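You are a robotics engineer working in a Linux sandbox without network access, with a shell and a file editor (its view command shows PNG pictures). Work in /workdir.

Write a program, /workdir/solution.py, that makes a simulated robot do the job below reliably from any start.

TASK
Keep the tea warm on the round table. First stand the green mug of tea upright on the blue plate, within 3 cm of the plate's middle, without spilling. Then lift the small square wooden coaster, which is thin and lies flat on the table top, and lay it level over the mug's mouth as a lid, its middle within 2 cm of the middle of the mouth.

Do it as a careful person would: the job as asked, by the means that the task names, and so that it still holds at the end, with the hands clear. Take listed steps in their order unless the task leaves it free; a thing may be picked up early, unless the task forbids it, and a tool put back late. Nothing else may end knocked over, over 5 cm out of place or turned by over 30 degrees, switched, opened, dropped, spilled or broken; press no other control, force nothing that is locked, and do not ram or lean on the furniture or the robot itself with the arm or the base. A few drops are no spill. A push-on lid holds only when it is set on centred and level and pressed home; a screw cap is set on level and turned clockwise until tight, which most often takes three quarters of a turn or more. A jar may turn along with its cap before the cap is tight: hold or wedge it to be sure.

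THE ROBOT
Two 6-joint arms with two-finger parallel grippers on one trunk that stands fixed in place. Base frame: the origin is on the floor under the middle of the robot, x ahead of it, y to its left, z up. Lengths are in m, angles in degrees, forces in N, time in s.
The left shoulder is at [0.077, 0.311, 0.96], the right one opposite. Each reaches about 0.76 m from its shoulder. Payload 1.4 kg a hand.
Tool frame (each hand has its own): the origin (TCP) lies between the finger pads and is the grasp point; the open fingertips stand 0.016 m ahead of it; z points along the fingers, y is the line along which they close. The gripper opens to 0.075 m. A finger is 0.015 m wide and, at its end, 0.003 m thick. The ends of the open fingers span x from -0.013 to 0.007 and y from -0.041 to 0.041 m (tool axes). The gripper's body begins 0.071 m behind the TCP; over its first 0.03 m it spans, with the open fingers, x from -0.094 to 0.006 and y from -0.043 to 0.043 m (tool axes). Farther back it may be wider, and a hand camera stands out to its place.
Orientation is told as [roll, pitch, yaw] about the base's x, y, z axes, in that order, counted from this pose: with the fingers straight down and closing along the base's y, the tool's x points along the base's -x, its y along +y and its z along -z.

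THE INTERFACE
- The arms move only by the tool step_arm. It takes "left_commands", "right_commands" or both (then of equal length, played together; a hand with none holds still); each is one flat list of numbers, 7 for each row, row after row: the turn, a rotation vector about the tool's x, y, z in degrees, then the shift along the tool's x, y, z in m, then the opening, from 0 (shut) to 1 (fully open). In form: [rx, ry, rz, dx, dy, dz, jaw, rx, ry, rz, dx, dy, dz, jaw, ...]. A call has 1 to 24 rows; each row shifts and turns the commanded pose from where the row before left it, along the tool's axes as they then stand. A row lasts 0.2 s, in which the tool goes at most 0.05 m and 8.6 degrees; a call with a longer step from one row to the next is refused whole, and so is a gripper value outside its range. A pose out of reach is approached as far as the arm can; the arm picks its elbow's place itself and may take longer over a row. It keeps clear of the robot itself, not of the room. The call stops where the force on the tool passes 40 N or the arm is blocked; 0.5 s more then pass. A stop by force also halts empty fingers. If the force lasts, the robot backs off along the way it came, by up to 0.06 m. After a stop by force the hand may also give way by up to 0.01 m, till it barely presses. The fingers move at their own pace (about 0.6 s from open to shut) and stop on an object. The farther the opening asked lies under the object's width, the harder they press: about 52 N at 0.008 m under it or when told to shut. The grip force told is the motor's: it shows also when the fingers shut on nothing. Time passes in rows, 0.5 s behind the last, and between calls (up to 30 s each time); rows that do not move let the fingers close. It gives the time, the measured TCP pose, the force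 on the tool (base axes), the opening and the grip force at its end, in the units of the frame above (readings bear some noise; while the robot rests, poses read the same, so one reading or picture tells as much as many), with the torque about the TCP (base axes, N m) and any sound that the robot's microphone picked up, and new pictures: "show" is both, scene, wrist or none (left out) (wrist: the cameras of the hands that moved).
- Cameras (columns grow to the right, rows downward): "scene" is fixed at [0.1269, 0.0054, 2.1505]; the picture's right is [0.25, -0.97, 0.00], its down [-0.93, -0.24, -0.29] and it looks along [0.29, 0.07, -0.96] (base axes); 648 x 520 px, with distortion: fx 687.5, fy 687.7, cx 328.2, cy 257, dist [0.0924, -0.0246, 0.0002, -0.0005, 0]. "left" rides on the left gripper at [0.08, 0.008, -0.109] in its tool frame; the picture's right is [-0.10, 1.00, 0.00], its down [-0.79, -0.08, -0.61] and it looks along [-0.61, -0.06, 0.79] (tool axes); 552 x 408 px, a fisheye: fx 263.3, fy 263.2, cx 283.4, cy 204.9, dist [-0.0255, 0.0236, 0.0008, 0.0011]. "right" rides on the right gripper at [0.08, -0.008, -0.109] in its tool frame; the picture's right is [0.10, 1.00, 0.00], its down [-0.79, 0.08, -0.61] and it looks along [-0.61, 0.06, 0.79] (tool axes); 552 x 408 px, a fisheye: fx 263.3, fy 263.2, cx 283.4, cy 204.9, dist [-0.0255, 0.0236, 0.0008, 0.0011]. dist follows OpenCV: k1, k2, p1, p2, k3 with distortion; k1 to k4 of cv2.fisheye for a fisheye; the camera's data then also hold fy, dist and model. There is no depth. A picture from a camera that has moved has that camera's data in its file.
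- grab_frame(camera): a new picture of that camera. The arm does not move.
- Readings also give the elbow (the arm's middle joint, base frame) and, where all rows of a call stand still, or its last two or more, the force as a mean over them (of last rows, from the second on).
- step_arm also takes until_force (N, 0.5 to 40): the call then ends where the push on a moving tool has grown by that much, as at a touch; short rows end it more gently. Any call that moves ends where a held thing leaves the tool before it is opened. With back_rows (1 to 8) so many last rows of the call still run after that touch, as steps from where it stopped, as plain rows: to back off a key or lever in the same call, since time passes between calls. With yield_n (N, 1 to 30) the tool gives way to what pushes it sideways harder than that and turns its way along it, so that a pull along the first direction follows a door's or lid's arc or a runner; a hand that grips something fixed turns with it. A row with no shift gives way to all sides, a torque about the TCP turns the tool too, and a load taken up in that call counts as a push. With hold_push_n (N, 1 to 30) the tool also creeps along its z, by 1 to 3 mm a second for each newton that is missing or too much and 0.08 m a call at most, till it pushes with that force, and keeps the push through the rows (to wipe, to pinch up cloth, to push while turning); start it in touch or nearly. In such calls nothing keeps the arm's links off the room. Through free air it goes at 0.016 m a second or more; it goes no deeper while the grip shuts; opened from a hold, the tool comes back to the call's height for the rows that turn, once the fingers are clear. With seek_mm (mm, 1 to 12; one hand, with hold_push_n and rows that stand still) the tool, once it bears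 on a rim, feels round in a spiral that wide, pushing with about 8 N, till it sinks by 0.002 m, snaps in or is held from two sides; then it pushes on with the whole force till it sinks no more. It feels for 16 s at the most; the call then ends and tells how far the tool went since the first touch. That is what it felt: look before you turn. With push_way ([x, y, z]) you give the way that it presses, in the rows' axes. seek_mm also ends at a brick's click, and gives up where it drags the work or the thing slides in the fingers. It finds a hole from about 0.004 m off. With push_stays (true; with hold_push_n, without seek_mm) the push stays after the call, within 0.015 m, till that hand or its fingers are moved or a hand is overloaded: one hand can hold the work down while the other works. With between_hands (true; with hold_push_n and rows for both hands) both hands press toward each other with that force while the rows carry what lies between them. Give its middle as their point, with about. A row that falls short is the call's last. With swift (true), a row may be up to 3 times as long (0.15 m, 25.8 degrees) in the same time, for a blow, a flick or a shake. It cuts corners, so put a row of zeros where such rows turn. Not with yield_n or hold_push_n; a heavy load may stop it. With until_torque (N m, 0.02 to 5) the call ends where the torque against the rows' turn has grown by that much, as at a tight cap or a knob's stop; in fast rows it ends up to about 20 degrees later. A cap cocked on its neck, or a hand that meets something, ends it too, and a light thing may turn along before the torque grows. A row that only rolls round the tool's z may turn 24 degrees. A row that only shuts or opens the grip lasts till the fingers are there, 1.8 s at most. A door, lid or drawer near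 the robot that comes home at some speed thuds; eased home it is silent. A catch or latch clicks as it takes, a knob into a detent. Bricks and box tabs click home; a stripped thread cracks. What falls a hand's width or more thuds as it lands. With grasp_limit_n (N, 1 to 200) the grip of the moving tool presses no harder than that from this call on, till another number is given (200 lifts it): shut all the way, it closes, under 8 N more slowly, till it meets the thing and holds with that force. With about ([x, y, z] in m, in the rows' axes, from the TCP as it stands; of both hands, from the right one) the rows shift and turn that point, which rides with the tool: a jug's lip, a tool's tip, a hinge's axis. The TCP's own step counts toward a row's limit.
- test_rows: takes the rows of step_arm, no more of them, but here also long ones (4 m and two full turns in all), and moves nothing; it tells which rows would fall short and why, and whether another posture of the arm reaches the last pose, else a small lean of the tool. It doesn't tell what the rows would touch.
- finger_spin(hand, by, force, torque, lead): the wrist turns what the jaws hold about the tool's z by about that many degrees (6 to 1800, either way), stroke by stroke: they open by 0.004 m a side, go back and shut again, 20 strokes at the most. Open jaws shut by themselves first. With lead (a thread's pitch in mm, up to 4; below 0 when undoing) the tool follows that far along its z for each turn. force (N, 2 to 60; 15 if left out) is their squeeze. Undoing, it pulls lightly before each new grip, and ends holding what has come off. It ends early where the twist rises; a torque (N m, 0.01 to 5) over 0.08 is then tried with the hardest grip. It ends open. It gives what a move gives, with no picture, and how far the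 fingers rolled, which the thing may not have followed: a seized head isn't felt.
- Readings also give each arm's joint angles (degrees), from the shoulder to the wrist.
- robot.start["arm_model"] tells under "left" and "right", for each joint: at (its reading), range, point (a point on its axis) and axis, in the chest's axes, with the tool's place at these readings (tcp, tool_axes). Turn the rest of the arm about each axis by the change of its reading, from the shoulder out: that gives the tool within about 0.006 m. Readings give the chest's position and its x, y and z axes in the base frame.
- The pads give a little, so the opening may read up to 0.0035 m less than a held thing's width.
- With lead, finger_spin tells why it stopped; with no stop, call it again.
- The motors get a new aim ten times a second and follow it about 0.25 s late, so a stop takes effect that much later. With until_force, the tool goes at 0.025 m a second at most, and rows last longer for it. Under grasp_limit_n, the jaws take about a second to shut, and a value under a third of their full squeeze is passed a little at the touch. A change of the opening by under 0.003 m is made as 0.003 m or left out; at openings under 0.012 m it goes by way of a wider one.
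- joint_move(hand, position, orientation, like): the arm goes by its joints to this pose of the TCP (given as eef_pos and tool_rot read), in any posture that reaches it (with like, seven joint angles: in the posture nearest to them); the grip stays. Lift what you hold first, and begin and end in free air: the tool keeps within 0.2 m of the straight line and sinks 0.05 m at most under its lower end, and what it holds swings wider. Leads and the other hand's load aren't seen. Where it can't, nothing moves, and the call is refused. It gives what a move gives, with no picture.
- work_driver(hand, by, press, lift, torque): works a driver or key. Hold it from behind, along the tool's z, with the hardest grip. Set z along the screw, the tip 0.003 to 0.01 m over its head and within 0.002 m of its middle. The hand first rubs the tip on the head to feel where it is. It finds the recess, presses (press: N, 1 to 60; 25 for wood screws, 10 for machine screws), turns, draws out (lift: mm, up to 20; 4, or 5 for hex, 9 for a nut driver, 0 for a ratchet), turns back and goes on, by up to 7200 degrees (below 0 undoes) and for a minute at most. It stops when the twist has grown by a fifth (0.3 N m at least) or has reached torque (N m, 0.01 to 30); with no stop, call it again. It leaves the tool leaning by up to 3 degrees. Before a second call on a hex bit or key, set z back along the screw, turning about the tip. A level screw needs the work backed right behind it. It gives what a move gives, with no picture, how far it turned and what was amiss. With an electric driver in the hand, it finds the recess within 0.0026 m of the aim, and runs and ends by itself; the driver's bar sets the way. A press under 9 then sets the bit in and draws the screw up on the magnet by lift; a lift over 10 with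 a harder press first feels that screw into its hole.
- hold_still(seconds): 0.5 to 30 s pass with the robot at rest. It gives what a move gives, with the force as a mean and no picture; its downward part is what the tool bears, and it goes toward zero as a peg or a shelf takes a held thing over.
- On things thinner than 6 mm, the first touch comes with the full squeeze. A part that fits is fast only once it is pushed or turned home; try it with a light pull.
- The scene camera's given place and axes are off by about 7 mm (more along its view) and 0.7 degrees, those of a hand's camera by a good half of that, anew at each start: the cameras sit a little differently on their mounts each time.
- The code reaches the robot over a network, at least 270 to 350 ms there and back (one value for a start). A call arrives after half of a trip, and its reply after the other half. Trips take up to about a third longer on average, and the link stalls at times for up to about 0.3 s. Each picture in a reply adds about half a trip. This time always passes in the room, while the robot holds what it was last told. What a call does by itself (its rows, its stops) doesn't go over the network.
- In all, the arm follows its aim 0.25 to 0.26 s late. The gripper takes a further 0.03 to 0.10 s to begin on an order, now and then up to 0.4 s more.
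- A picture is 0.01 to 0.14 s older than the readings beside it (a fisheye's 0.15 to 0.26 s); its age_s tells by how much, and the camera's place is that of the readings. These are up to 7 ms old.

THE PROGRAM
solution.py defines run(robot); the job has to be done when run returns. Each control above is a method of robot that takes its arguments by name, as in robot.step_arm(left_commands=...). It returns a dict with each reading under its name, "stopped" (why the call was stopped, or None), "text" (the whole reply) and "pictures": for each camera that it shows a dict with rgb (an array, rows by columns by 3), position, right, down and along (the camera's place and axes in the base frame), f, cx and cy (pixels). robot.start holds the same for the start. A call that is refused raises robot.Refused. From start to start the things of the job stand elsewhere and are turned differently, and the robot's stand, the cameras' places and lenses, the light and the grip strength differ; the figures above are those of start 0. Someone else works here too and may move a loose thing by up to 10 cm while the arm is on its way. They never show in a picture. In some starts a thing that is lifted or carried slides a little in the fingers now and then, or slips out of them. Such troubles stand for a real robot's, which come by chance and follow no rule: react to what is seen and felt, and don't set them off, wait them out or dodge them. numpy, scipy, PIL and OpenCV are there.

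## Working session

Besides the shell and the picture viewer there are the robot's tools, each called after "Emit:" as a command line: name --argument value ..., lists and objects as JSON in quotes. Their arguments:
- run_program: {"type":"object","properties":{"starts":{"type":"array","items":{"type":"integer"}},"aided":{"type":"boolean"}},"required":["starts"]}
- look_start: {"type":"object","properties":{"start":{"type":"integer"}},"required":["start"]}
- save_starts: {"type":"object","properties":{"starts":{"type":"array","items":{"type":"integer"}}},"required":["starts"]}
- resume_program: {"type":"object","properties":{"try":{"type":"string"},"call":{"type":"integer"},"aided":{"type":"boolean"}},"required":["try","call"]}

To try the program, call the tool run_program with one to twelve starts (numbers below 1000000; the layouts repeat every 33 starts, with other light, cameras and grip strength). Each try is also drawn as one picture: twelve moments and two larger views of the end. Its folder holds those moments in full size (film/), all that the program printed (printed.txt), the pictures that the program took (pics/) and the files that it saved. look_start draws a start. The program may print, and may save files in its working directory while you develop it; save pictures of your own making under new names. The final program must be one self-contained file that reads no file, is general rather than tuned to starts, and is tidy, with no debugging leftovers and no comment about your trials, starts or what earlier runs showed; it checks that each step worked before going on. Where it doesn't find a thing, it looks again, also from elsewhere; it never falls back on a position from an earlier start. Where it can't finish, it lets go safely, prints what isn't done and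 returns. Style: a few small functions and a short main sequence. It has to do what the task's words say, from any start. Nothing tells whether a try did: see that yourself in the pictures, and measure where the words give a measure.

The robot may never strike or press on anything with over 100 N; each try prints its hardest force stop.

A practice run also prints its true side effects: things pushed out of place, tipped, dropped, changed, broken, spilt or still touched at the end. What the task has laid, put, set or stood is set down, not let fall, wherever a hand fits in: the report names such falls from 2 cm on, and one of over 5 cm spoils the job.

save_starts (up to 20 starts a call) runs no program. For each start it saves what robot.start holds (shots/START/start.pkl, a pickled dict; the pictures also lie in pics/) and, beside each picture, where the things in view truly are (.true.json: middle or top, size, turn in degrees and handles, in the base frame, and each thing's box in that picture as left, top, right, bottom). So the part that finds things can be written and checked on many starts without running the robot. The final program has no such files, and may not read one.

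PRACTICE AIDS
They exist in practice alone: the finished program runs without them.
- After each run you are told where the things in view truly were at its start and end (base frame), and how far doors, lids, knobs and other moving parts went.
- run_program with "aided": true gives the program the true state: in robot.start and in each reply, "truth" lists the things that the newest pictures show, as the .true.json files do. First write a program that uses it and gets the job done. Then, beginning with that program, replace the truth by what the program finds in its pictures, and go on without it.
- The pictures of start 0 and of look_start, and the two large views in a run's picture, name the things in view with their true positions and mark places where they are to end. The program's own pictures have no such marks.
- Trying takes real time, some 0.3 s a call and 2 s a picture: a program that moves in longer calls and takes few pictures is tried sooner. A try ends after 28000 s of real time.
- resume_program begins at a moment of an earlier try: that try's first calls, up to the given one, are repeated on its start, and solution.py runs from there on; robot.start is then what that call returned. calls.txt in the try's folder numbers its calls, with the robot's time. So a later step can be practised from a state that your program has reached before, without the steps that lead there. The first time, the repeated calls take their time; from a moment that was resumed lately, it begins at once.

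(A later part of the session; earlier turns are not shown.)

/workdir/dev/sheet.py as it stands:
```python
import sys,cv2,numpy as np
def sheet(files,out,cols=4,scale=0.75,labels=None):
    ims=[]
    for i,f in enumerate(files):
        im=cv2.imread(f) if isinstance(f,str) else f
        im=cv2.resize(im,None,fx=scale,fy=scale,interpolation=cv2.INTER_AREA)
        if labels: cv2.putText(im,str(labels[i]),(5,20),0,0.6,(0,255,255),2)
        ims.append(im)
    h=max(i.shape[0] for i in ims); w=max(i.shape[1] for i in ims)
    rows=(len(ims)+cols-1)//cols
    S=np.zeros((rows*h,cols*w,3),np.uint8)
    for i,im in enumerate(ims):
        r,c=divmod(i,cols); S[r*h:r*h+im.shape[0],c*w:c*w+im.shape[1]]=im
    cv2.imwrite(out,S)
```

```bash
cd /workdir; ls runs | tail -20; ls runs/039_start260; cut -c1-260 runs/039_start260/dev.txt | tail -150
```

```text
037_start19
037_start221
037_start227
037_start31
037_start32
037_start9
038_start231
038_start234
038_start238
038_start240
038_start243
038_start246
038_start250
038_start252
038_start254
038_start256
038_start260
038_start262
039_start238
039_start260
calls.txt
dev.txt
film
film.png
log.pkl
moves.pkl
pics
printed.txt
solution.py
120 t212 r move/drive/drive [624 -84 857] miss [-3 -1 -3] F [11.8, 4.5, 4.9] gap 0.0071 trim [-0.6  3.  -3.   3.  -1.  -0.6]  q [ 19.3  66.3 -57.8 135.4   5.3  -1.1]
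121 t214 r move/drive/drive [625 -82 862] miss [-1  1  2] F [-11.9, -4.3, 6.7] gap 0.0071 trim [-0.6  3.  -3.   3.  -1.  -0.6]  q [ 19.4  64.9 -55.5 133.4   5.3  -0.9]
   look 122_right plate err [-10  -2  -9] [-2.6  2.7  2.3] chg [5 1 3] miss [3 1 3] [ 0.1 -0.5 -0. ] t145/151 p50/49 c22/21|t145/152 p50/49 c22/21|m76/97|m76/97|m40/107|m42/107|m36/64|m37/64 held [ 643 -115  789] tilt [-0.8 -0.4] grip [ 42 -38  59] 
123 t217 r set_down/let_go/relax [626 -80 864] miss [-4  3  1] F [9.1, 2.4, 8.0] gap 0.0071 trim [0. 0. 0. 0. 0. 0.]  q [ 19.7  62.8 -51.2 131.2   5.4  -0.7]
124 t219 r set_down/let_go/open [621 -80 856] miss [-8  3 -7] F [-1.2, -0.9, 2.1] gap 0.0400 trim [0. 0. 0. 0. 0. 0.]  q [ 19.7  62.9 -50.  131.1   5.9  -0.7]
125 t221 r move/drive/drive [603 -88 908] miss [-10   4 -19] F [-4.9, -0.4, -2.0] gap 0.0400 trim [0. 0. 0. 0. 0. 0.]  q [ 19.4  58.8 -54.8 142.    6.4  -0.8]
126 t225 r travel/drive/drive [ 330 -430 1028] miss [ 0  0 -2] F [3.7, -1.8, 2.4] gap 0.0400 trim [0. 0. 0. 0. 0. 0.]  q [-32.5  -3.6   6.5 156.7  25.3 -45.5]
SURVEY {'table': ([1056, -65, 780], 0), 'plate': ([650, -117, 780], 0), 'mug': ([645, -116, 786], -129), 'coaster': ([684, -332, 780], -1)} inset 131 m25/26 p70/70 m25/26 c41/41
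TRUTH {'green mug': ([0.638, -0.136, 0.832], -128.0, 0), 'waffle plate': ([0.653, -0.124, 0.786], -73.0, None), 'wooden coaster': ([0.689, -0.34, 0.783], -1.0, 0)}
128 t231 r travel/drive/drive [ 609 -292  884] miss [-10   4 -22] F [3.8, 0.6, 0.3] gap 0.0000 trim [0. 0. 0. 0. 0. 0.]  q [  0.3  51.6 -37.9 136.8   1.5   3. ]
   look 129_right coaster err [-8  6 -8] [-0.8  3.7  2.1] chg [2 8 1] miss [ -9  13 -22] [1.9 4.4 0.6] t168/216 p77/80 m89/120 c72/72|t169/217 p77/80 m89/120 c72/72  
130 t235 r move/drive/drive [ 623 -289  805] miss [-17   6 -25] F [-12.2, -0.3, 1.2] gap 0.0000 trim [0. 0. 0. 0. 0. 0.]  q [  0.3  57.6 -30.5 122.8   0.1   2.1]
   look 131_right coaster err [-6  7 -8] [-1.  4.  2.] chg [2 1 0] miss [-15   7 -25] [0.  3.9 0.4] t115/134 p48/52 m49/70 c45/45|t115/135 p48/52 m50/70 c45/45  
132 t237 r move/drive/drive [ 630 -292  812] miss [-10   3 -18] F [0.2, 1.6, -1.9] gap 0.0000 trim [-0.2 -0.2 -1.5  0.2 -0.1 -0. ]  q [ -0.1  57.3 -30.9 122.    0.1   1.8]
   look 133_right coaster err [ -7   8 -11] [-1.1  4.1  2. ] chg [-1  1 -2] miss [-10   4 -20] [-0.1  2.5  0.4] t113/131 p46/50 m44/67 c49/50|t114/131 p46/50 m45/69 c49/50  
134 t240 r move/drive/drive [ 635 -294  824] miss [-5  2 -6] F [10.7, 0.5, -2.3] gap 0.0000 trim [-0.3 -0.5 -2.2  0.3 -0.2  0. ]  q [ -0.3  56.5 -32.4 123.   -0.    1.9]
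   look 135_right coaster err [ -8   8 -11] [-1.  4.  2.] chg [-1  0  0] miss [-6  2 -6] [-0.1  1.2  0.1] t120/137 p48/51 m57/71 c58/58|t120/137 p48/51 m57/71 c58/58  
136 t243 r move/drive/drive [ 636 -295  824] miss [-4  1 -6] F [-4.2, 0.5, -1.2] gap 0.0000 trim [-0.4 -0.5 -2.5  0.1 -0.1  0. ]  q [ -0.4  56.6 -32.4 122.4  -0.    1.8]
   look 137_right coaster err [ -7   8 -10] [-1.1  4.1  1.9] chg [0 0 1] miss [-4  1 -5] [-0.1  0.8 -0. ] t121/136 p46/49 m59/69 c59/59|t122/137 p46/49 m60/69 c59/59  
138 t246 r move/drive/drive [ 638 -294  828] miss [-2  1 -2] F [-6.7, -0.1, -1.5] gap 0.0000 trim [-0.5 -0.5 -3.   0.3 -0.1 -0. ]  q [ -0.4  56.4 -32.7 122.4   0.1   1.8]
   look 139_right coaster err [ -8   9 -10] [-1.1  4.   2. ] chg [0 0 0] miss [-1  1  0] [-0.1 -0.   0. ] t124/141 p45/49 m47/67 c62/62|t124/141 p45/49 m47/67 c62/62  
140 t249 r move/drive/drive [ 644 -296  802] miss [-3  0 -1] F [-8.4, 0.4, 1.2] gap 0.0000 trim [-0.5 -0.4 -3.   0.4 -0.  -0. ]  q [ -0.6  60.  -33.5 119.7   0.1   1.8]
141 t251 r move/drive/drive [ 644 -296  800] miss [-3  0 -4] F [4.4, 0.4, 5.9] gap 0.0000 trim [-0.5 -0.4 -3.   0.4 -0.  -0. ]  q [ -0.6  60.4 -33.7 119.7   0.2   1.7]
NOTE press dip 60
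142 t253 r move/drive/drive [ 601 -295  801] miss [ 2 -1 -2] F [8.1, 0.0, 2.6] gap 0.0000 trim [-0.5 -0.4 -3.   0.4 -0.  -0. ]  q [ -0.6  48.5 -11.2 108.3   0.1   1.8]
   look 143_right table err [-5  9 -9] [-0.9  3.5  1.5] chg [3 1 0] miss [ 4  0 -2] [ 0.1 -0.8 -0.5] t84/127 p50/51 m72/73 c47/55|t84/127 p50/51 m73/72 c47/55  inset 98.6
144 t255 r move/drive/drive [ 586 -297  801] miss [ 2  0 -2] F [6.7, 0.7, 2.4] gap 0.0000 trim [-0.5 -0.4 -3.   0.4 -0.  -0. ]  q [ -0.9  45.2  -5.2 106.    0.4   1.1]
   look 145_right table err [-6  8 -7] [-1.   3.8  2.3] chg [-1 -1  2] miss [ 0 -1  0] [-0.1 -0.2  0.7] t90/151 p60/59 m51/73 c53/54|t102/151 p60/59 m35/74 c53/53  inset 85.2
146 t258 r move/drive/drive [ 584 -296  804] miss [ 4 -1  0] F [6.7, 0.1, 3.7] gap 0.0000 trim [-0.5 -0.4 -3.   0.4 -0.  -0. ]  q [ -0.6  44.8  -4.4 105.2  -0.1   1.9]
   look 147_right table err [-6  3 -6] [-1.   3.9  2.9] chg [ 0 -5  1] miss [ 3 -5  1] [ 0.  -0.5  0.7] t93/147 p58/58 m36/75 c53/54|t102/148 p59/58 m37/74 c53/54  inset 84.7
148 t261 r slide_coaster/let_go/relax [ 585 -300  804] miss [0 1 0] F [3.6, -0.6, 5.4] gap 0.0000 trim [0. 0. 0. 0. 0. 0.]  q [ -0.5  44.6  -3.5 104.    0.1   1.7]
149 t263 r move/drive/drive [ 553 -298  849] miss [-14   3 -20] F [7.2, -1.0, -1.9] gap 0.0000 trim [0. 0. 0. 0. 0. 0.]  q [ -0.4  36.9  -3.2 115.9   0.1   1.8]
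150 t267 r travel/drive/drive [ 328 -429 1027] miss [-2  1 -3] F [0.1, -0.1, 1.5] gap 0.0000 trim [0. 0. 0. 0. 0. 0.]  q [-33.5  -5.5   9.3 154.7  24.8 -46. ]
SURVEY {'table': ([1056, -65, 780], 0), 'plate': ([650, -117, 780], 0), 'mug': ([645, -116, 786], -129), 'coaster': ([623, -330, 780], 4)} inset 81 m25/26 p70/70 m25/26 c42/42
TRUTH {'green mug': ([0.638, -0.136, 0.832], -128.0, 0), 'waffle plate': ([0.653, -0.124, 0.786], -73.0, None), 'wooden coaster': ([0.627, -0.337, 0.783], 4.0, 0)}
152 t272 r travel/drive/drive [ 587 -318  886] miss [-13   5 -20] F [-2.3, -0.5, -0.8] gap 0.0000 trim [0. 0. 0. 0. 0. 0.]  q [ -2.2  43.2 -22.6 129.2  -1.6   4.7]
   look 153_right coaster err [-7  7 -8] [-0.7  3.9  2.1] chg [-1  4 -1] miss [-13   9 -22] [ 0.3  3.6 -0.1] t139/185 p72/70 m90/113 c76/79|t139/185 p72/69 m90/113 c76/79  
154 t276 r move/drive/drive [ 602 -320  803] miss [-18   5 -26] F [-5.4, 0.6, 0.6] gap 0.0000 trim [0. 0. 0. 0. 0. 0.]  q [ -2.6  52.5 -20.5 118.3  -1.5   3.7]
   look 155_right coaster err [-8  9 -7] [-0.7  4.2  2.2] chg [-1  2  1] miss [-19   8 -25] [-0.2  4.4  0.6] t89/117 p41/43 m39/59 c64/65|t89/117 p41/43 m38/59 c64/65  
156 t279 r move/drive/drive [ 612 -322  817] miss [ -8   3 -13] F [0.7, -1.1, -1.5] gap 0.0000 trim [-0.2 -0.4 -1.1 -0.1  0.1  0. ]  q [ -3.2  52.  -21.7 117.5  -1.    3.7]
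   look 157_right coaster err [-8 10 -9] [-0.8  4.4  2.3] chg [ 0  0 -2] miss [ -8   3 -15] [-0.   2.1  0.3] t95/122 p41/43 m36/55 c71/71|t95/122 p41/43 m36/55 c71/71  
158 t281 r move/drive/drive [ 615 -324  822] miss [-5  1 -8] F [-0.5, 0.4, -1.4] gap 0.0000 trim [-0.3 -0.6 -1.7 -0.1  0.1  0.1]  q [ -3.4  51.7 -22.4 117.7  -1.1   3.7]
   look 159_right coaster err [-8 10 -9] [-0.9  4.4  2.1] chg [ 0  0 -1] miss [-5  1 -9] [-0.1  1.3  0. ] t99/127 p41/42 m41/54 c72/74|t99/127 p41/42 m41/54 c72/74  
160 t284 r move/drive/drive [ 618 -324  826] miss [-2  1 -4] F [7.7, 0.5, -2.4] gap 0.0000 trim [-0.3 -0.7 -2.  -0.1  0.1  0.1]  q [ -3.4  51.4 -22.8 117.7  -1.1   3.7]
   look 161_right coaster err [ -8  10 -10] [-0.9  4.4  2.1] chg [0 0 0] miss [-2  1 -4] [-0.2  0.5 -0. ] t103/132 p41/42 m41/53 c75/76|t103/132 p41/42 m41/53 c75/76  
162 t287 r move/drive/drive [ 625 -324  802] miss [-2  1 -1] F [-11.3, 0.1, 1.2] gap 0.0000 trim [-0.4 -0.8 -2.1 -0.2  0.1  0.1]  q [ -3.5  54.5 -22.8 114.   -0.8   3.5]
163 t289 r move/drive/drive [ 625 -325  800] miss [-3  0 -4] F [-3.7, 0.8, 6.2] gap 0.0000 trim [-0.4 -0.8 -2.1 -0.2  0.1  0.1]  q [ -3.5  54.8 -22.7 113.8  -0.8   3.5]
NOTE press dip 60
164 t291 r move/drive/drive [ 577 -325  802] miss [ 1  0 -2] F [8.6, -0.3, 2.2] gap 0.0000 trim [-0.4 -0.8 -2.1 -0.2  0.1  0.1]  q [ -3.8  43.6  -2.3 104.   -0.6   3.3]
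   look 165_right table err [-7  5 -7] [-0.7  3.9  3.2] chg [ 1 -4  3] miss [ 2 -4  1] [ 0.3 -0.7  1.2] t88/125 p45/47 m36/73 c70/71|t98/128 p45/45 m35/73 c70/71  inset 40.0
166 t294 r move/drive/drive [ 564 -324  804] miss [ 2 -3  1] F [7.7, -1.9, 2.6] gap 0.0000 trim [-0.4 -0.8 -2.1 -0.2  0.1  0.1]  q [ -3.   40.8   3.  101.6  -2.1   4.8]
   look 167_right table err [-7  2 -6] [-0.9  4.   3. ] chg [-1 -3  0] miss [ 2 -6  1] [-0.4 -0.9 -0.1] t86/125 p48/48 m35/72 c71/71|t76/124 p47/47 m35/72 c71/71  inset 28.5
168 t297 r slide_coaster/let_go/relax [ 563 -327  805] miss [0 0 0] F [4.4, -0.8, 5.0] gap 0.0000 trim [0. 0. 0. 0. 0. 0.]  q [ -2.9  40.4   4.  100.2  -2.5   4.6]
169 t299 r move/drive/drive [ 533 -324  853] miss [-13   2 -17] F [7.8, -1.1, -1.3] gap 0.0000 trim [0. 0. 0. 0. 0. 0.]  q [ -2.7  32.3   3.8 112.9  -2.4   4.8]
170 t302 r travel/drive/drive [ 329 -429 1027] miss [-1  1 -3] F [0.0, 0.4, 1.3] gap 0.0000 trim [0. 0. 0. 0. 0. 0.]  q [-33.   -6.    9.9 153.6  24.5 -45.4]
SURVEY {'table': ([1056, -65, 780], 0), 'plate': ([650, -117, 780], 0), 'mug': ([645, -116, 786], -129), 'coaster': ([554, -327, 780], 5)} inset 23 m25/26 p70/70 m25/26 c40/43
TRUTH {'green mug': ([0.638, -0.136, 0.832], -128.0, 0), 'waffle plate': ([0.653, -0.124, 0.786], -73.0, None), 'wooden coaster': ([0.559, -0.334, 0.783], 5.0, 0)}
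172 t309 r travel/drive/drive [ 463 -378  880] miss [-13   5 -16] F [-2.0, -0.4, 3.5] gap 0.0400 trim [0. 0. 0. 0. 0. 0.]  q [-32.1  29.   50.4  34.3  47.3  72.8]
   look 173_right coaster err [  1  12 -11] [0.8 2.5 0.7] chg [ 9 10 -5] miss [ -4  14 -21] [ 1.4  2.6 -2. ] t91/113 p15/18 m0/0 c67/70|t90/112 p18/18 m0/0 c67/70  
174 t312 r move/drive/drive [ 461 -379  831] miss [-15   4 -15] F [-2.2, 1.0, 3.9] gap 0.0400 trim [0. 0. 0. 0. 0. 0.]  q [-35.1  37.9  48.1  32.8  51.1  66.4]
   look 175_right coaster err [  2  15 -10] [0.9 2.4 0.5] chg [1 2 1] miss [-14   6 -14] [-0.   3.7  0.3] t51/94 p20/20 m5/6 c59/59|t51/94 p20/20 m5/6 c59/59  
176 t314 r move/drive/drive [ 467 -379  836] miss [ -9   3 -10] F [-1.8, 2.1, 0.4] gap 0.0400 trim [ 0.3  0.4 -0.7 -2.1  0.   1.6]  q [-35.   38.4  47.   31.6  51.5  67.2]
   look 177_right coaster err [  2  14 -10] [0.8 2.4 0.7] chg [ 0 -1  0] miss [ -9   3 -10] [-0.3  2.4  0.6] t48/95 p18/18 m0/2 c61/61|t49/95 p18/18 m0/2 c61/61  
178 t317 r move/drive/drive [ 470 -381  840] miss [-5  1 -6] F [-0.8, -0.5, 2.3] gap 0.0400 trim [ 0.4  0.6 -1.2 -3.   0.   2.7]  q [-34.9  38.6  46.7  30.1  51.4  68.6]
   look 179_right coaster err [  2  13 -10] [0.8 2.4 0.6] chg [ 0 -1  0] miss [-5  1 -7] [0.1 1.5 0.2] t55/97 p15/17 m0/0 c65/65|t56/97 p15/17 m0/0 c65/65  
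180 t320 r move/drive/drive [ 471 -381  841] miss [-4  1 -6] F [-2.1, 1.0, 1.3] gap 0.0400 trim [ 0.5  0.7 -1.4 -3.   0.   3. ]  q [-34.7  38.5  46.5  30.2  51.5  69. ]
   look 181_right coaster err [  2  12 -11] [0.8 2.3 0.5] chg [ 0 -1  0] miss [-4  0 -6] [0.4 1.5 0. ] t56/98 p15/16 m0/0 c65/65|t56/98 p15/16 m0/0 c65/65  
182 t322 r move/drive/drive [ 471 -381  841] miss [-4  1 -6] F [-0.4, -0.8, -1.2] gap 0.0400 trim [ 0.6  0.7 -1.5 -3.  -0.1  3. ]  q [-34.6  38.4  46.6  30.1  51.4  69.1]
   look 183_right coaster err [  2  12 -11] [0.8 2.3 0.7] chg [ 0 -1  0] miss [-4  1 -6] [0.3 1.5 0.3] t61/97 p16/17 m0/0 c65/65|t59/97 p16/17 m0/0 c65/65  
184 t326 r move/drive/drive [ 468 -382  792] miss [-7  1 -6] F [-0.8, 0.2, 3.9] gap 0.0400 trim [ 0.7  0.8 -1.7 -3.  -0.1  3. ]  q [-34.9  50.2  44.5  21.   51.6  68.8]
185 t327 r move/drive/drive [ 471 -381  794] miss [-5  2 -5] F [-1.8, 0.1, 2.8] gap 0.0400 trim [ 0.9  0.9 -1.9 -3.  -0.3  3. ]  q [-34.6  50.2  44.2  20.4  51.5  69.2]
186 t328 r move/drive/drive [ 472 -382  795] miss [-3  1 -4] F [-2.5, 1.1, 2.4] gap 0.0400 trim [ 1.   1.  -2.1 -3.  -0.5  3. ]  q [-34.6  50.2  43.9  20.4  51.4  69.2]
187 t330 r move/drive/drive [ 507 -365  780] miss [-5  4 -8] F [-4.6, 1.0, 4.1] gap 0.0400 trim [ 1.1  1.  -2.2 -3.  -0.6  3. ]  q [-29.1  55.4  37.7  18.9  46.3  72.7]
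188 t331 r move/drive/drive [ 510 -368  784] miss [-2  2 -3] F [0.0, 0.4, -3.0] gap 0.0400 trim [ 1.   0.7 -2.4 -3.  -0.6  3. ]  q [-29.2  55.1  37.2  18.9  46.4  73.1]
189 t332 r move/drive/drive [ 511 -368  787] miss [-1  1  0] F [0.0, 0.3, -2.7] gap 0.0400 trim [ 1.   0.6 -2.5 -2.9 -0.6  3. ]  q [-29.2  54.6  37.2  19.   46.4  72.9]
190 t334 r pinch/pinch/open [ 518 -371  807] miss [ 6 -1 20] F [0.5, 0.4, 1.7] gap 0.0046 trim [ 0.9  0.6 -2.6 -3.  -0.6  3. ]  q [-29.4  53.3  36.6  16.4  47.7  74.5]
191 t335 r pinch/pinch/relax [ 509 -372  807] miss [-8 -1  0] F [4.0, -0.7, -2.2] gap 0.0046 trim [0. 0. 0. 0. 0. 0.]  q [-30.2  52.5  38.2  16.3  48.6  73.6]
192 t336 r move/drive/drive [ 509 -371  807] miss [-8  0  0] F [0.7, -0.2, 2.7] gap 0.0046 trim [0. 0. 0. 0. 0. 0.]  q [-30.1  52.6  38.3  16.2  48.6  73.6]
193 t338 r move/drive/drive [ 501 -367  825] miss [-16   4 -17] F [1.3, -0.2, -4.0] gap 0.0046 trim [0. 0. 0. 0. 0. 0.]  q [-30.   44.8  41.4  25.6  48.2  71.6]
194 t340 r move/drive/drive [ 546 -355  846] miss [ -8   3 -11] F [-1.9, 0.5, -2.1] gap 0.0046 trim [ 0.3  0.2 -1.  -1.4 -0.2  1.1]  q [-25.1  44.6  34.   29.6  43.7  74.1]
   look 195_right table err [  3   4 -13] [-0.1  2.9  1. ] chg [ 1 -7 -2] miss [ -7  -4 -13] [-1.4  2.6  0.9] t62/76 p13/13 m0/0|t64/78 p13/13 m0/0|c37/43|c36/43 held [ 584 -316  826] tilt [13.5  7.9] grip [29 -2 55] 
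197 t345 r travel/drive/drive [ 631 -179  902] miss [-11   4 -28] F [-7.6, 0.5, 3.1] gap 0.0046 trim [0. 0. 0. 0. 0. 0.]  q [-5.3 62.4 -7.7 36.7 63.1 90. ]
   look 198_right mug err [ 12   6 -13] [-0.7  2.3 -0.7] chg [9 1 0] miss [ -2   5 -28] [-0.7  3.4 -1.8] t38/59 p63/65 m90/130|t38/59 p63/65 m90/130|c30/34|c31/34 held [ 645 -121  899] tilt [3.3 0.8] grip [26 -3 50] 
200 t349 r move/drive/drive [ 631 -178  888] miss [-11   4 -22] F [-4.7, -0.7, 3.6] gap 0.0046 trim [0. 0. 0. 0. 0. 0.]  q [-5.5 64.6 -7.5 32.9 65.5 91.3]
   look 201_right mug err [ 12   8 -11] [-0.6  2.3 -0.4] chg [0 2 2] miss [-11   5 -21] [-0.   3.2  0.5] t52/53 p70/68 m53/83|t52/54 p70/68 m53/83|c30/34|c29/34 held [ 634 -119  887] tilt [3.1 0.2] grip [26 -3 51] 
203 t352 r move/drive/drive [ 632 -178  894] miss [ -8   4 -17] F [-1.3, 1.6, -3.1] gap 0.0046 trim [-0.1 -0.1 -1.4 -0.2 -0.   0.5]  q [-5.7 64.4 -7.6 32.2 65.2 91.9]
   look 204_right mug err [ 12   8 -13] [-0.6  2.6 -0.2] chg [ 0  0 -2] miss [ -9   4 -19] [0.1 3.  0.6] t52/52 p68/69 m53/85|t52/52 p68/69 m51/86|c30/33|c30/33 held [ 635 -121  889] tilt [2.9 0. ] grip [26 -3 50] 
206 t355 r move/drive/drive [ 635 -179  901] miss [-5  3 -9] F [-5.3, 0.7, 0.8] gap 0.0046 trim [-0.2 -0.3 -2.4 -0.3 -0.1  0.7]  q [-5.7 63.6 -8.  32.3 64.7 91.6]
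   look 207_right mug err [ 12   8 -13] [-0.6  2.5 -0.3] chg [0 0 0] miss [-5  2 -9] [-0.1  1.5  0.1] t40/50 p64/66 m51/89|t40/50 p64/66 m52/89|c30/34|c30/34 held [ 639 -122  898] tilt [1.4 0.2] grip [26 -3 50] 
209 t358 r move/drive/drive [ 639 -181  906] miss [-3  1 -5] F [1.2, 0.4, -0.4] gap 0.0046 trim [-0.3 -0.2 -3.  -0.5 -0.1  0.9]  q [-6.  64.  -9.5 32.2 65.3 92.2]
   look 210_right mug err [ 12   8 -12] [-0.5  2.3 -0.8] chg [0 0 1] miss [-3  1 -4] [ 0.2  0.7 -0.4] t24/35 p62/63 m78/129|t25/35 p62/63 m82/129|c28/34|c28/34 held [ 642 -124  904] tilt [ 0.6 -0.1] grip [26 -3 50] 
212 t362 r move/drive/drive [ 636 -180  884] miss [-4  1 -9] F [-6.6, 0.7, 3.7] gap 0.0046 trim [-0.3 -0.2 -3.  -0.4 -0.2  0.9]  q [-6.  67.1 -9.8 30.1 65.1 92.4]
   look 213_right mug err [ 12   8 -12] [-0.6  2.4 -0.4] chg [0 0 0] miss [-4  1 -9] [0.2 1.6 0.4] t46/47 p61/64 m48/59|t46/47 p60/64 m47/59|c29/33|c29/33 held [ 640 -124  881] tilt [ 1.5 -0.1] grip [26 -3 50] 
215 t365 r move/drive/drive [ 637 -180  886] miss [-4  1 -6] F [-1.9, 1.1, -0.8] gap 0.0046 trim [-0.3 -0.3 -3.  -0.3 -0.2  0.8]  q [-5.9 66.7 -9.6 30.1 64.9 91.9]
   look 216_right mug err [ 13   7 -14] [-0.6  2.4 -0.3] chg [ 0  0 -2] miss [-3  1 -8] [-0.   1.   0.2] t45/45 p60/63 m49/59|t45/45 p60/63 m49/59|c30/34|c30/34 held [ 641 -124  882] tilt [0.9 0.2] grip [26 -3 50] 
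218 t368 r move/drive/drive [ 637 -181  885] miss [-4  1 -8] F [-3.4, 0.3, -0.4] gap 0.0046 trim [-0.4 -0.3 -3.  -0.3 -0.2  1. ]  q [-5.9 66.7 -9.6 30.1 65.  92.2]
   look 219_right mug err [ 13   7 -13] [-0.6  2.4 -0.2] chg [0 0 1] miss [-3  0 -7] [ 0.1  1.2 -0. ] t45/45 p60/63 m51/60|t45/45 p60/63 m51/60|c30/34|c30/34 held [ 641 -124  883] tilt [1.2 0. ] grip [26 -3 50] 
221 t371 r move/drive/drive [ 638 -181  884] miss [-4  0 -8] F [-2.2, 0.4, -0.6] gap 0.0046 trim [-0.4 -0.4 -3.  -0.2 -0.2  1. ]  q [-5.9 66.6 -9.7 31.  65.  91.6]
   look 222_right mug err [ 13   7 -13] [-0.6  2.5 -0.4] chg [0 0 0] miss [-3  1 -8] [-0.   1.5 -0.1] t45/46 p60/63 m48/59|t45/46 p60/63 m48/59|c30/34|c30/34 held [ 641 -124  882] tilt [1.4 0.1] grip [26 -3 50] 
224 t374 r move/drive/drive [ 638 -181  886] miss [-3  1 -7] F [0.1, 0.6, 1.0] gap 0.0046 trim [-0.4 -0.4 -3.  -0.4 -0.2  1.2]  q [-5.9 66.7 -9.8 30.3 65.  92.1]
   look 225_right mug err [ 12   7 -13] [-0.6  2.5 -0.4] chg [0 0 1] miss [-4  0 -6] [ 0.1  1.1 -0.2] t45/45 p60/63 m66/72|t45/45 p60/63 m66/72|c30/34|c30/34 held [ 641 -124  884] tilt [1.1 0.1] grip [26 -3 50] 
227 t378 r move/drive/drive [ 636 -181  879] miss [-2  0  3] F [0.9, -0.3, 2.4] gap 0.0046 trim [-0.4 -0.4 -3.  -0.4 -0.1  1.2]  q [-5.8 67.9 -9.8 28.1 64.9 92.2]
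   look 228_right mug err [ 13   7 -11] [-0.5  2.3 -0.3] chg [1 0 1] miss [-1  0  4] [ 0.  -0.9 -0. ] t44/46 p60/63 m47/57|t44/46 p60/63 m47/57|c30/33|c30/33 held [ 641 -125  878] tilt [0.2 0. ] grip [26 -3 50] 
230 t382 r set_down/let_go/relax [ 633 -179  879] miss [-4  2 -2] F [6.7, -0.9, 2.9] gap 0.0046 trim [0. 0. 0. 0. 0. 0.]  q [-5.7 67.3 -7.5 25.6 63.9 92.3]
231 t384 r set_down/let_go/open [ 626 -178  866] miss [-11   3 -15] F [0.5, 0.0, 1.3] gap 0.0396 trim [0. 0. 0. 0. 0. 0.]  q [-5.7 67.3 -5.7 27.7 64.6 91.7]
232 t386 r move/drive/drive [ 592 -228  858] miss [-14   4 -23] F [4.4, -0.8, -4.2] gap 0.0396 trim [0. 0. 0. 0. 0. 0.]  q [-12.1  64.5   2.8  23.9  71.4  91. ]
233 t391 r travel/drive/drive [ 330 -428 1027] miss [ 0  2 -3] F [-1.8, 2.5, -1.6] gap 0.0396 trim [0. 0. 0. 0. 0. 0.]  q [-35.9  -6.1   8.1 159.9  25.8 -52.2]
   look 235_left table err [-7 10  0] [-2.5  2.4  2.3] chg [-1 -4  7] miss [ 1 -3 10] [-2.8 -0.3 -0.6] t138/247 p27/30 m26/42 c9/14|t138/248 p28/29 m26/43 c7/14  
   look 236_right table err [-3 14 -6] [2.2 2.  2.4] chg [-16   6   5] miss [-16   8   2] [2.4 2.9 3.1] t164/254 p37/37 m10/10 c0/0|t166/253 p37/37 m9/10 c0/0  
SURVEY {'table': ([1056, -65, 780], 0), 'plate': ([650, -117, 780], 0), 'mug': ([643, -116, 786], -129), 'coaster': ([641, -125, 878], 47)} inset 169 m13/27 p56/70 m13/27 c15/38 t138/247 p27/30 m26/42 c9/14 t138/248 p28/29 m26/43 c7/14 c0/6 t164/254 p37/37 m10
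TRUTH {'green mug': ([0.638, -0.136, 0.832], -128.0, 0), 'waffle plate': ([0.653, -0.124, 0.786], -73.0, None), 'wooden coaster': ([0.637, -0.15, 0.881], 33.0, 0)}
Setback: the coaster isn't found
   look 238_left table err [-8  9  1] [-2.6  2.5  2.4] chg [-1 -1  1] miss [ 0 -4 11] [-2.8 -0.2 -0.5] t143/248 p27/30 m26/42 c8/14|t144/247 p27/30 m26/43 c8/14  
   look 239_right table err [-4 15 -6] [2.2 2.  2.3] chg [-1  1  0] miss [-17  10   2] [2.4 2.9 3. ] t166/254 p36/37 m9/10 c0/0|t167/254 p37/37 m10/10 c0/0  
SURVEY {'table': ([1056, -65, 780], 0), 'plate': ([650, -117, 780], 0), 'mug': ([643, -116, 786], -129), 'coaster': ([641, -125, 878], 47)} inset 169 m13/27 p56/70 m13/27 c14/38 t143/248 p27/30 m26/42 c8/14 t144/247 p27/30 m26/43 c8/14 c0/6 t166/254 p36/37 m9/
TRUTH {'green mug': ([0.638, -0.136, 0.832], -128.0, 0), 'waffle plate': ([0.653, -0.124, 0.786], -73.0, None), 'wooden coaster': ([0.637, -0.15, 0.881], 33.0, 0)}
Setback: the coaster isn't found
240 t402 l travel/drive/drive [ 381  372 1083] miss [1 2 3] F [-2.7, -0.4, -2.8] gap 0.0400 trim [0. 0. 0. 0. 0. 0.]  q [ 18.5  -0.1  -5.9 161.  -26.6  50.8]
241 t404 r travel/drive/drive [ 382 -369 1071] miss [ 2  1 -9] F [3.8, -1.0, 3.1] gap 0.0396 trim [0. 0. 0. 0. 0. 0.]  q [-21.2   3.9 -10.2 165.3  25.  -50. ]
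   look 243_left table err [-9  9 -2] [-1.9  2.9  2.6] chg [-1  0 -3] miss [0 3 0] [ 1.1 -0.1  0.6] t173/280 p27/28 m27/45 c7/13|t172/280 p25/28 m27/45 c8/13  
   look 244_right table err [-7 12 -7] [1.4 2.6 1.9] chg [-3 -3  0] miss [ -1  -2 -10] [-1.3  4.2  0.1] t218/301 p40/51 m18/47 c3/24|t218/301 p40/52 m18/47 c3/24  
SURVEY {'table': ([1056, -65, 780], 0), 'plate': ([650, -117, 780], 0), 'mug': ([643, -116, 786], -129), 'coaster': ([641, -125, 878], 47)} inset 169 m13/27 p56/70 m13/27 c15/38 t173/280 p27/28 m27/45 c7/13 t172/280 p25/28 m27/45 c8/13 c2/10 t218/301 p40/51 m1
TRUTH {'green mug': ([0.638, -0.136, 0.832], -128.0, 0), 'waffle plate': ([0.653, -0.124, 0.786], -73.0, None), 'wooden coaster': ([0.637, -0.15, 0.881], 33.0, 0)}
Setback: the coaster isn't found
   look 246_left table err [-10   6  -3] [-1.8  2.9  2.8] chg [-1 -3 -1] miss [-1  0 -1] [ 1.1 -0.   0.8] t175/280 p26/27 m26/45 c7/13|t175/280 p26/27 m26/45 c7/13  
   look 247_right table err [-7 12 -6] [1.3 2.6 1.9] chg [0 0 0] miss [ -1  -2 -10] [-1.3  4.2  0.1] t218/300 p39/52 m18/47 c3/24|t218/300 p39/52 m18/47 c3/24  
SURVEY {'table': ([1056, -65, 780], 0), 'plate': ([650, -117, 780], 0), 'mug': ([643, -116, 786], -129), 'coaster': ([641, -125, 878], 47)} inset 169 m13/27 p56/70 m13/27 c15/38 t175/280 p26/27 m26/45 c7/13 t175/280 p26/27 m26/45 c7/13 c1/10 t218/300 p39/52 m1
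TRUTH {'green mug': ([0.638, -0.136, 0.832], -128.0, 0), 'waffle plate': ([0.653, -0.124, 0.786], -73.0, None), 'wooden coaster': ([0.637, -0.15, 0.881], 33.0, 0)}
Setback: the coaster isn't found
248 t416 l travel/drive/drive [301 471 994] miss [1 1 4] F [3.1, 4.5, 2.5] gap 0.0400 trim [0. 0. 0. 0. 0. 0.]  q [ 44.8  -2.3  14.6 158.1 -35.   80.5]
249 t418 r travel/drive/drive [ 295 -470  989] miss [-5  0 -1] F [3.5, -5.1, 2.8] gap 0.0396 trim [0. 0. 0. 0. 0. 0.]  q [-46.6   0.8  11.1 160.6  31.9 -78.3]
   look 251_left table err [-10   4   1] [-3.4  2.6  2.5] chg [ 0 -2  4] miss [ 0 -1  8] [-0.7 -0.5 -0. ] t95/195 p8/9 m10/11 c1/3|t96/195 p8/10 m10/11 c1/3  
   look 252_right table err [-3 17 -4] [3.2 1.2 2.1] chg [4 5 2] miss [-1  6  0] [1.  2.6 0.6] t144/215 p20/21 m12/30 c3/14|t147/216 p20/21 m12/30 c3/14  
SURVEY {'table': ([1056, -65, 780], 0), 'plate': ([650, -117, 780], 0), 'mug': ([643, -116, 786], -129), 'coaster': ([641, -125, 878], 47)} inset 169 m13/27 p56/70 m13/27 c15/38 t95/195 p8/9 m10/11 c1/3 t96/195 p8/10 m10/11 c1/3 c4/11 t144/215 p20/21 m12/30 c3
TRUTH {'green mug': ([0.638, -0.136, 0.832], -128.0, 0), 'waffle plate': ([0.653, -0.124, 0.786], -73.0, None), 'wooden coaster': ([0.637, -0.15, 0.881], 33.0, 0)}
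Setback: the coaster isn't found
   look 254_left table err [-10   3   2] [-3.4  2.6  2.5] chg [0 0 0] miss [ 0 -2  9] [-0.7 -0.5  0.1] t94/195 p8/10 m10/11 c1/3|t95/195 p8/10 m10/11 c1/3  
   look 255_right table err [-3 17 -4] [3.2 1.3 2.1] chg [0 0 0] miss [-1  6  0] [1.  2.6 0.6] t145/216 p20/21 m12/30 c3/14|t145/216 p20/21 m12/30 c3/14  
SURVEY {'table': ([1056, -65, 780], 0), 'plate': ([650, -117, 780], 0), 'mug': ([643, -116, 786], -129), 'coaster': ([641, -125, 878], 47)} inset 169 m13/27 p56/70 m13/27 c14/38 t94/195 p8/10 m10/11 c1/3 t95/195 p8/10 m10/11 c1/3 c4/13 t145/216 p20/21 m12/30 c
TRUTH {'green mug': ([0.638, -0.136, 0.832], -128.0, 0), 'waffle plate': ([0.653, -0.124, 0.786], -73.0, None), 'wooden coaster': ([0.637, -0.15, 0.881], 33.0, 0)}
Setback: the coaster isn't found
256 t429 l travel/drive/drive [ 330  431 1033] miss [0 1 3] F [-5.0, -1.6, -4.6] gap 0.0400 trim [0. 0. 0. 0. 0. 0.]  q [ 31.3  -8.1  12.8 150.8 -23.9  49.9]
257 t431 r travel/drive/drive [ 329 -428 1027] miss [-1  2 -3] F [0.9, -2.2, 2.9] gap 0.0396 trim [0. 0. 0. 0. 0. 0.]  q [-33.3  -4.5   8.3 155.5  20.9 -48.7]
   look 259_left table err [-11   4   1] [-2.5  2.3  2.9] chg [ 0  1 -1] miss [-1  2  2] [ 1.2 -0.5  0.4] t134/236 p26/29 m26/42 c7/14|t133/236 p26/29 m26/42 c7/14  
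   look 260_right table err [-5 14 -7] [2.1 2.2 2.1] chg [-3 -3 -3] miss [-4  0 -6] [-1.3  4.2  0.7] t165/247 p25/25 m12/15 c1/2|t165/247 p25/25 m12/15 c1/2  
SURVEY {'table': ([1056, -65, 780], 0), 'plate': ([650, -117, 780], 0), 'mug': ([643, -116, 786], -129), 'coaster': ([641, -125, 878], 47)} inset 169 m13/27 p56/70 m13/27 c14/38 t134/236 p26/29 m26/42 c7/14 t133/236 p26/29 m26/42 c7/14 c2/10 t165/247 p25/25 m1
TRUTH {'green mug': ([0.638, -0.136, 0.832], -128.0, 0), 'waffle plate': ([0.653, -0.124, 0.786], -73.0, None), 'wooden coaster': ([0.637, -0.15, 0.881], 33.0, 0)}
Setback: the coaster isn't found
Not done: the lid on the mug.
cpu 31 s
```

```bash
cd /workdir; ls runs | sed 's/_start.*//' | uniq -c | tr '\n' ';'; echo; ls runs/*/moves.pkl | wc -l; ls runs/*/moves.pkl | sed 's/runs.//; s/_start.*//' | uniq -c | tr '\n' ';'; echo; ls dev; cat dev/lib.py | head -60
grep -h "set_down/let_go/open" runs/02[5-9]*/dev.txt runs/03*/dev.txt | wc -l
```

```text
      1 003;      1 004;      1 005;      1 006;      1 007;      1 008;      1 009;      1 010;      1 011;      1 012;      1 013;      1 014;      6 015;     12 016;     12 017;     12 018;      3 019;      6 020;      8 021;      3 022;     12 023;      8 024;      8 025;     12 026;      2 027;     12 028;     12 029;     12 030;     12 031;     12 032;      2 033;      3 034;      6 035;      6 036;     12 037;     12 038;      2 039;
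176
      1 006;      1 008;      1 011;      1 013;      1 014;      6 015;     12 017;     12 018;      3 019;      6 020;      8 021;      3 022;     12 023;      8 024;      8 025;     12 026;      2 027;     12 028;     12 029;     12 030;     12 031;      2 033;      3 034;      6 035;      6 036;     12 037;      2 039;
a.png
b.png
b1.png
b2.png
b3.png
base.py
c.png
e1.py
e2.py
ends.txt
exp_drop.py
exp_grip.py
geo.py
hooks.py
kin.py
lib.py
mc_co.txt
mc_mug.txt
mc_none.txt
mc_plate.txt
mont.py
ov.py
rep.py
replay_tail.py
s0.png
s1.png
s2.png
score.py
sheet.py
show.py
sol_014.py
stains.py
sub.py
t1.py
t10.py
t11.py
t12.py
t13.py
t14.py
t15.py
t16.py
t17.py
t18.py
t19.py
t2.py
t20.py
t21.py
t22.py
t23.py
t24.py
t25.py
t26.py
t27.py
t28.py
t29.py
t3.py
t30.py
t31.py
t32.py
t33.py
t34.py
t35.py
t36.py
t37.py
t38.py
t39.py
t4.py
t40.py
t41.py
t42.py
t43.py
t44.py
t45.py
t5.py
t6.py
t7.py
t8.py
t9.py
tab.pkl
vis.py
import sys,time,pickle,glob,os; sys.path.insert(0,'/workdir/dev')
from sheet import sheet
exec(''.join(open(f).read() for f in sorted(glob.glob('/workdir/src/[a-z]_*.py'))))
np.set_printoptions(precision=1,suppress=True,linewidth=220)
def mm(v): return np.round(np.array(v)*1000,1)
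def rundir(n):
    a,*b=str(n).split('_'); return glob.glob('/workdir/runs/%03d_start%s'%(int(a),b[0] if b else '*'))[0]
def logs(n): return pickle.load(open(rundir(n)+'/log.pkl','rb'))
import json,functools
@functools.lru_cache(None)
def picindex(n,cam):
    return sorted(glob.glob('%s/pics/*_%s.png'%(rundir(n),cam)))
def picfile(n,f):
    cam=f['lens']['file'].split('_')[1]
    if 'k' in f['lens']: return picindex(n,cam)[f['lens']['k']]
    names=sorted({g['lens']['file'] for g in logs(n) if g['lens']['file'].endswith(cam)})
    return picindex(n,cam)[1+names.index(f['lens']['file'])]
def mkview(n,f,mask=True):
    rgb=cv2.imread(picfile(n,f))[...,::-1]
    v=View({**f['lens'],'rgb':rgb}); v.pose=Pose(*f['cam'])
    if mask: v.clear=np.float32(np.unpackbits(f['clear'])[:v.clear.size].reshape(v.clear.shape))
    return v
def poses_of(d): return {k:Pose(*p) for k,p in d.items()}
def draw(v,poses,im=None,S=2,colour=None):
    if im is None:
        im=np.float32(v.lens['rgb'][...,::-1]); im[v.clear<0.5]=im[v.clear<0.5]*0.75+[30,0,20]
        im=cv2.resize(np.uint8(im),None,fx=S,fy=S,interpolation=cv2.INTER_CUBIC)
    keep=v.pose; v.pose=poses.get('camera',v.pose)
    for name,p in poses.items():
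        if name=='camera': continue
        pts,pull,miss,w,sh=match(v,name,p,3)
        for px,m,ww,s in zip(v.pixels(pts),miss,w,sh):
            if s>0 and np.all(abs(px)<2000):
                cv2.circle(im,tuple(np.int32((px+0.5)*S-0.5)),1,colour or ((0,255,0) if ww>0.5*s and abs(m)<1.5 else (0,0,255)),-1)
    v.pose=keep
    return im
219
```

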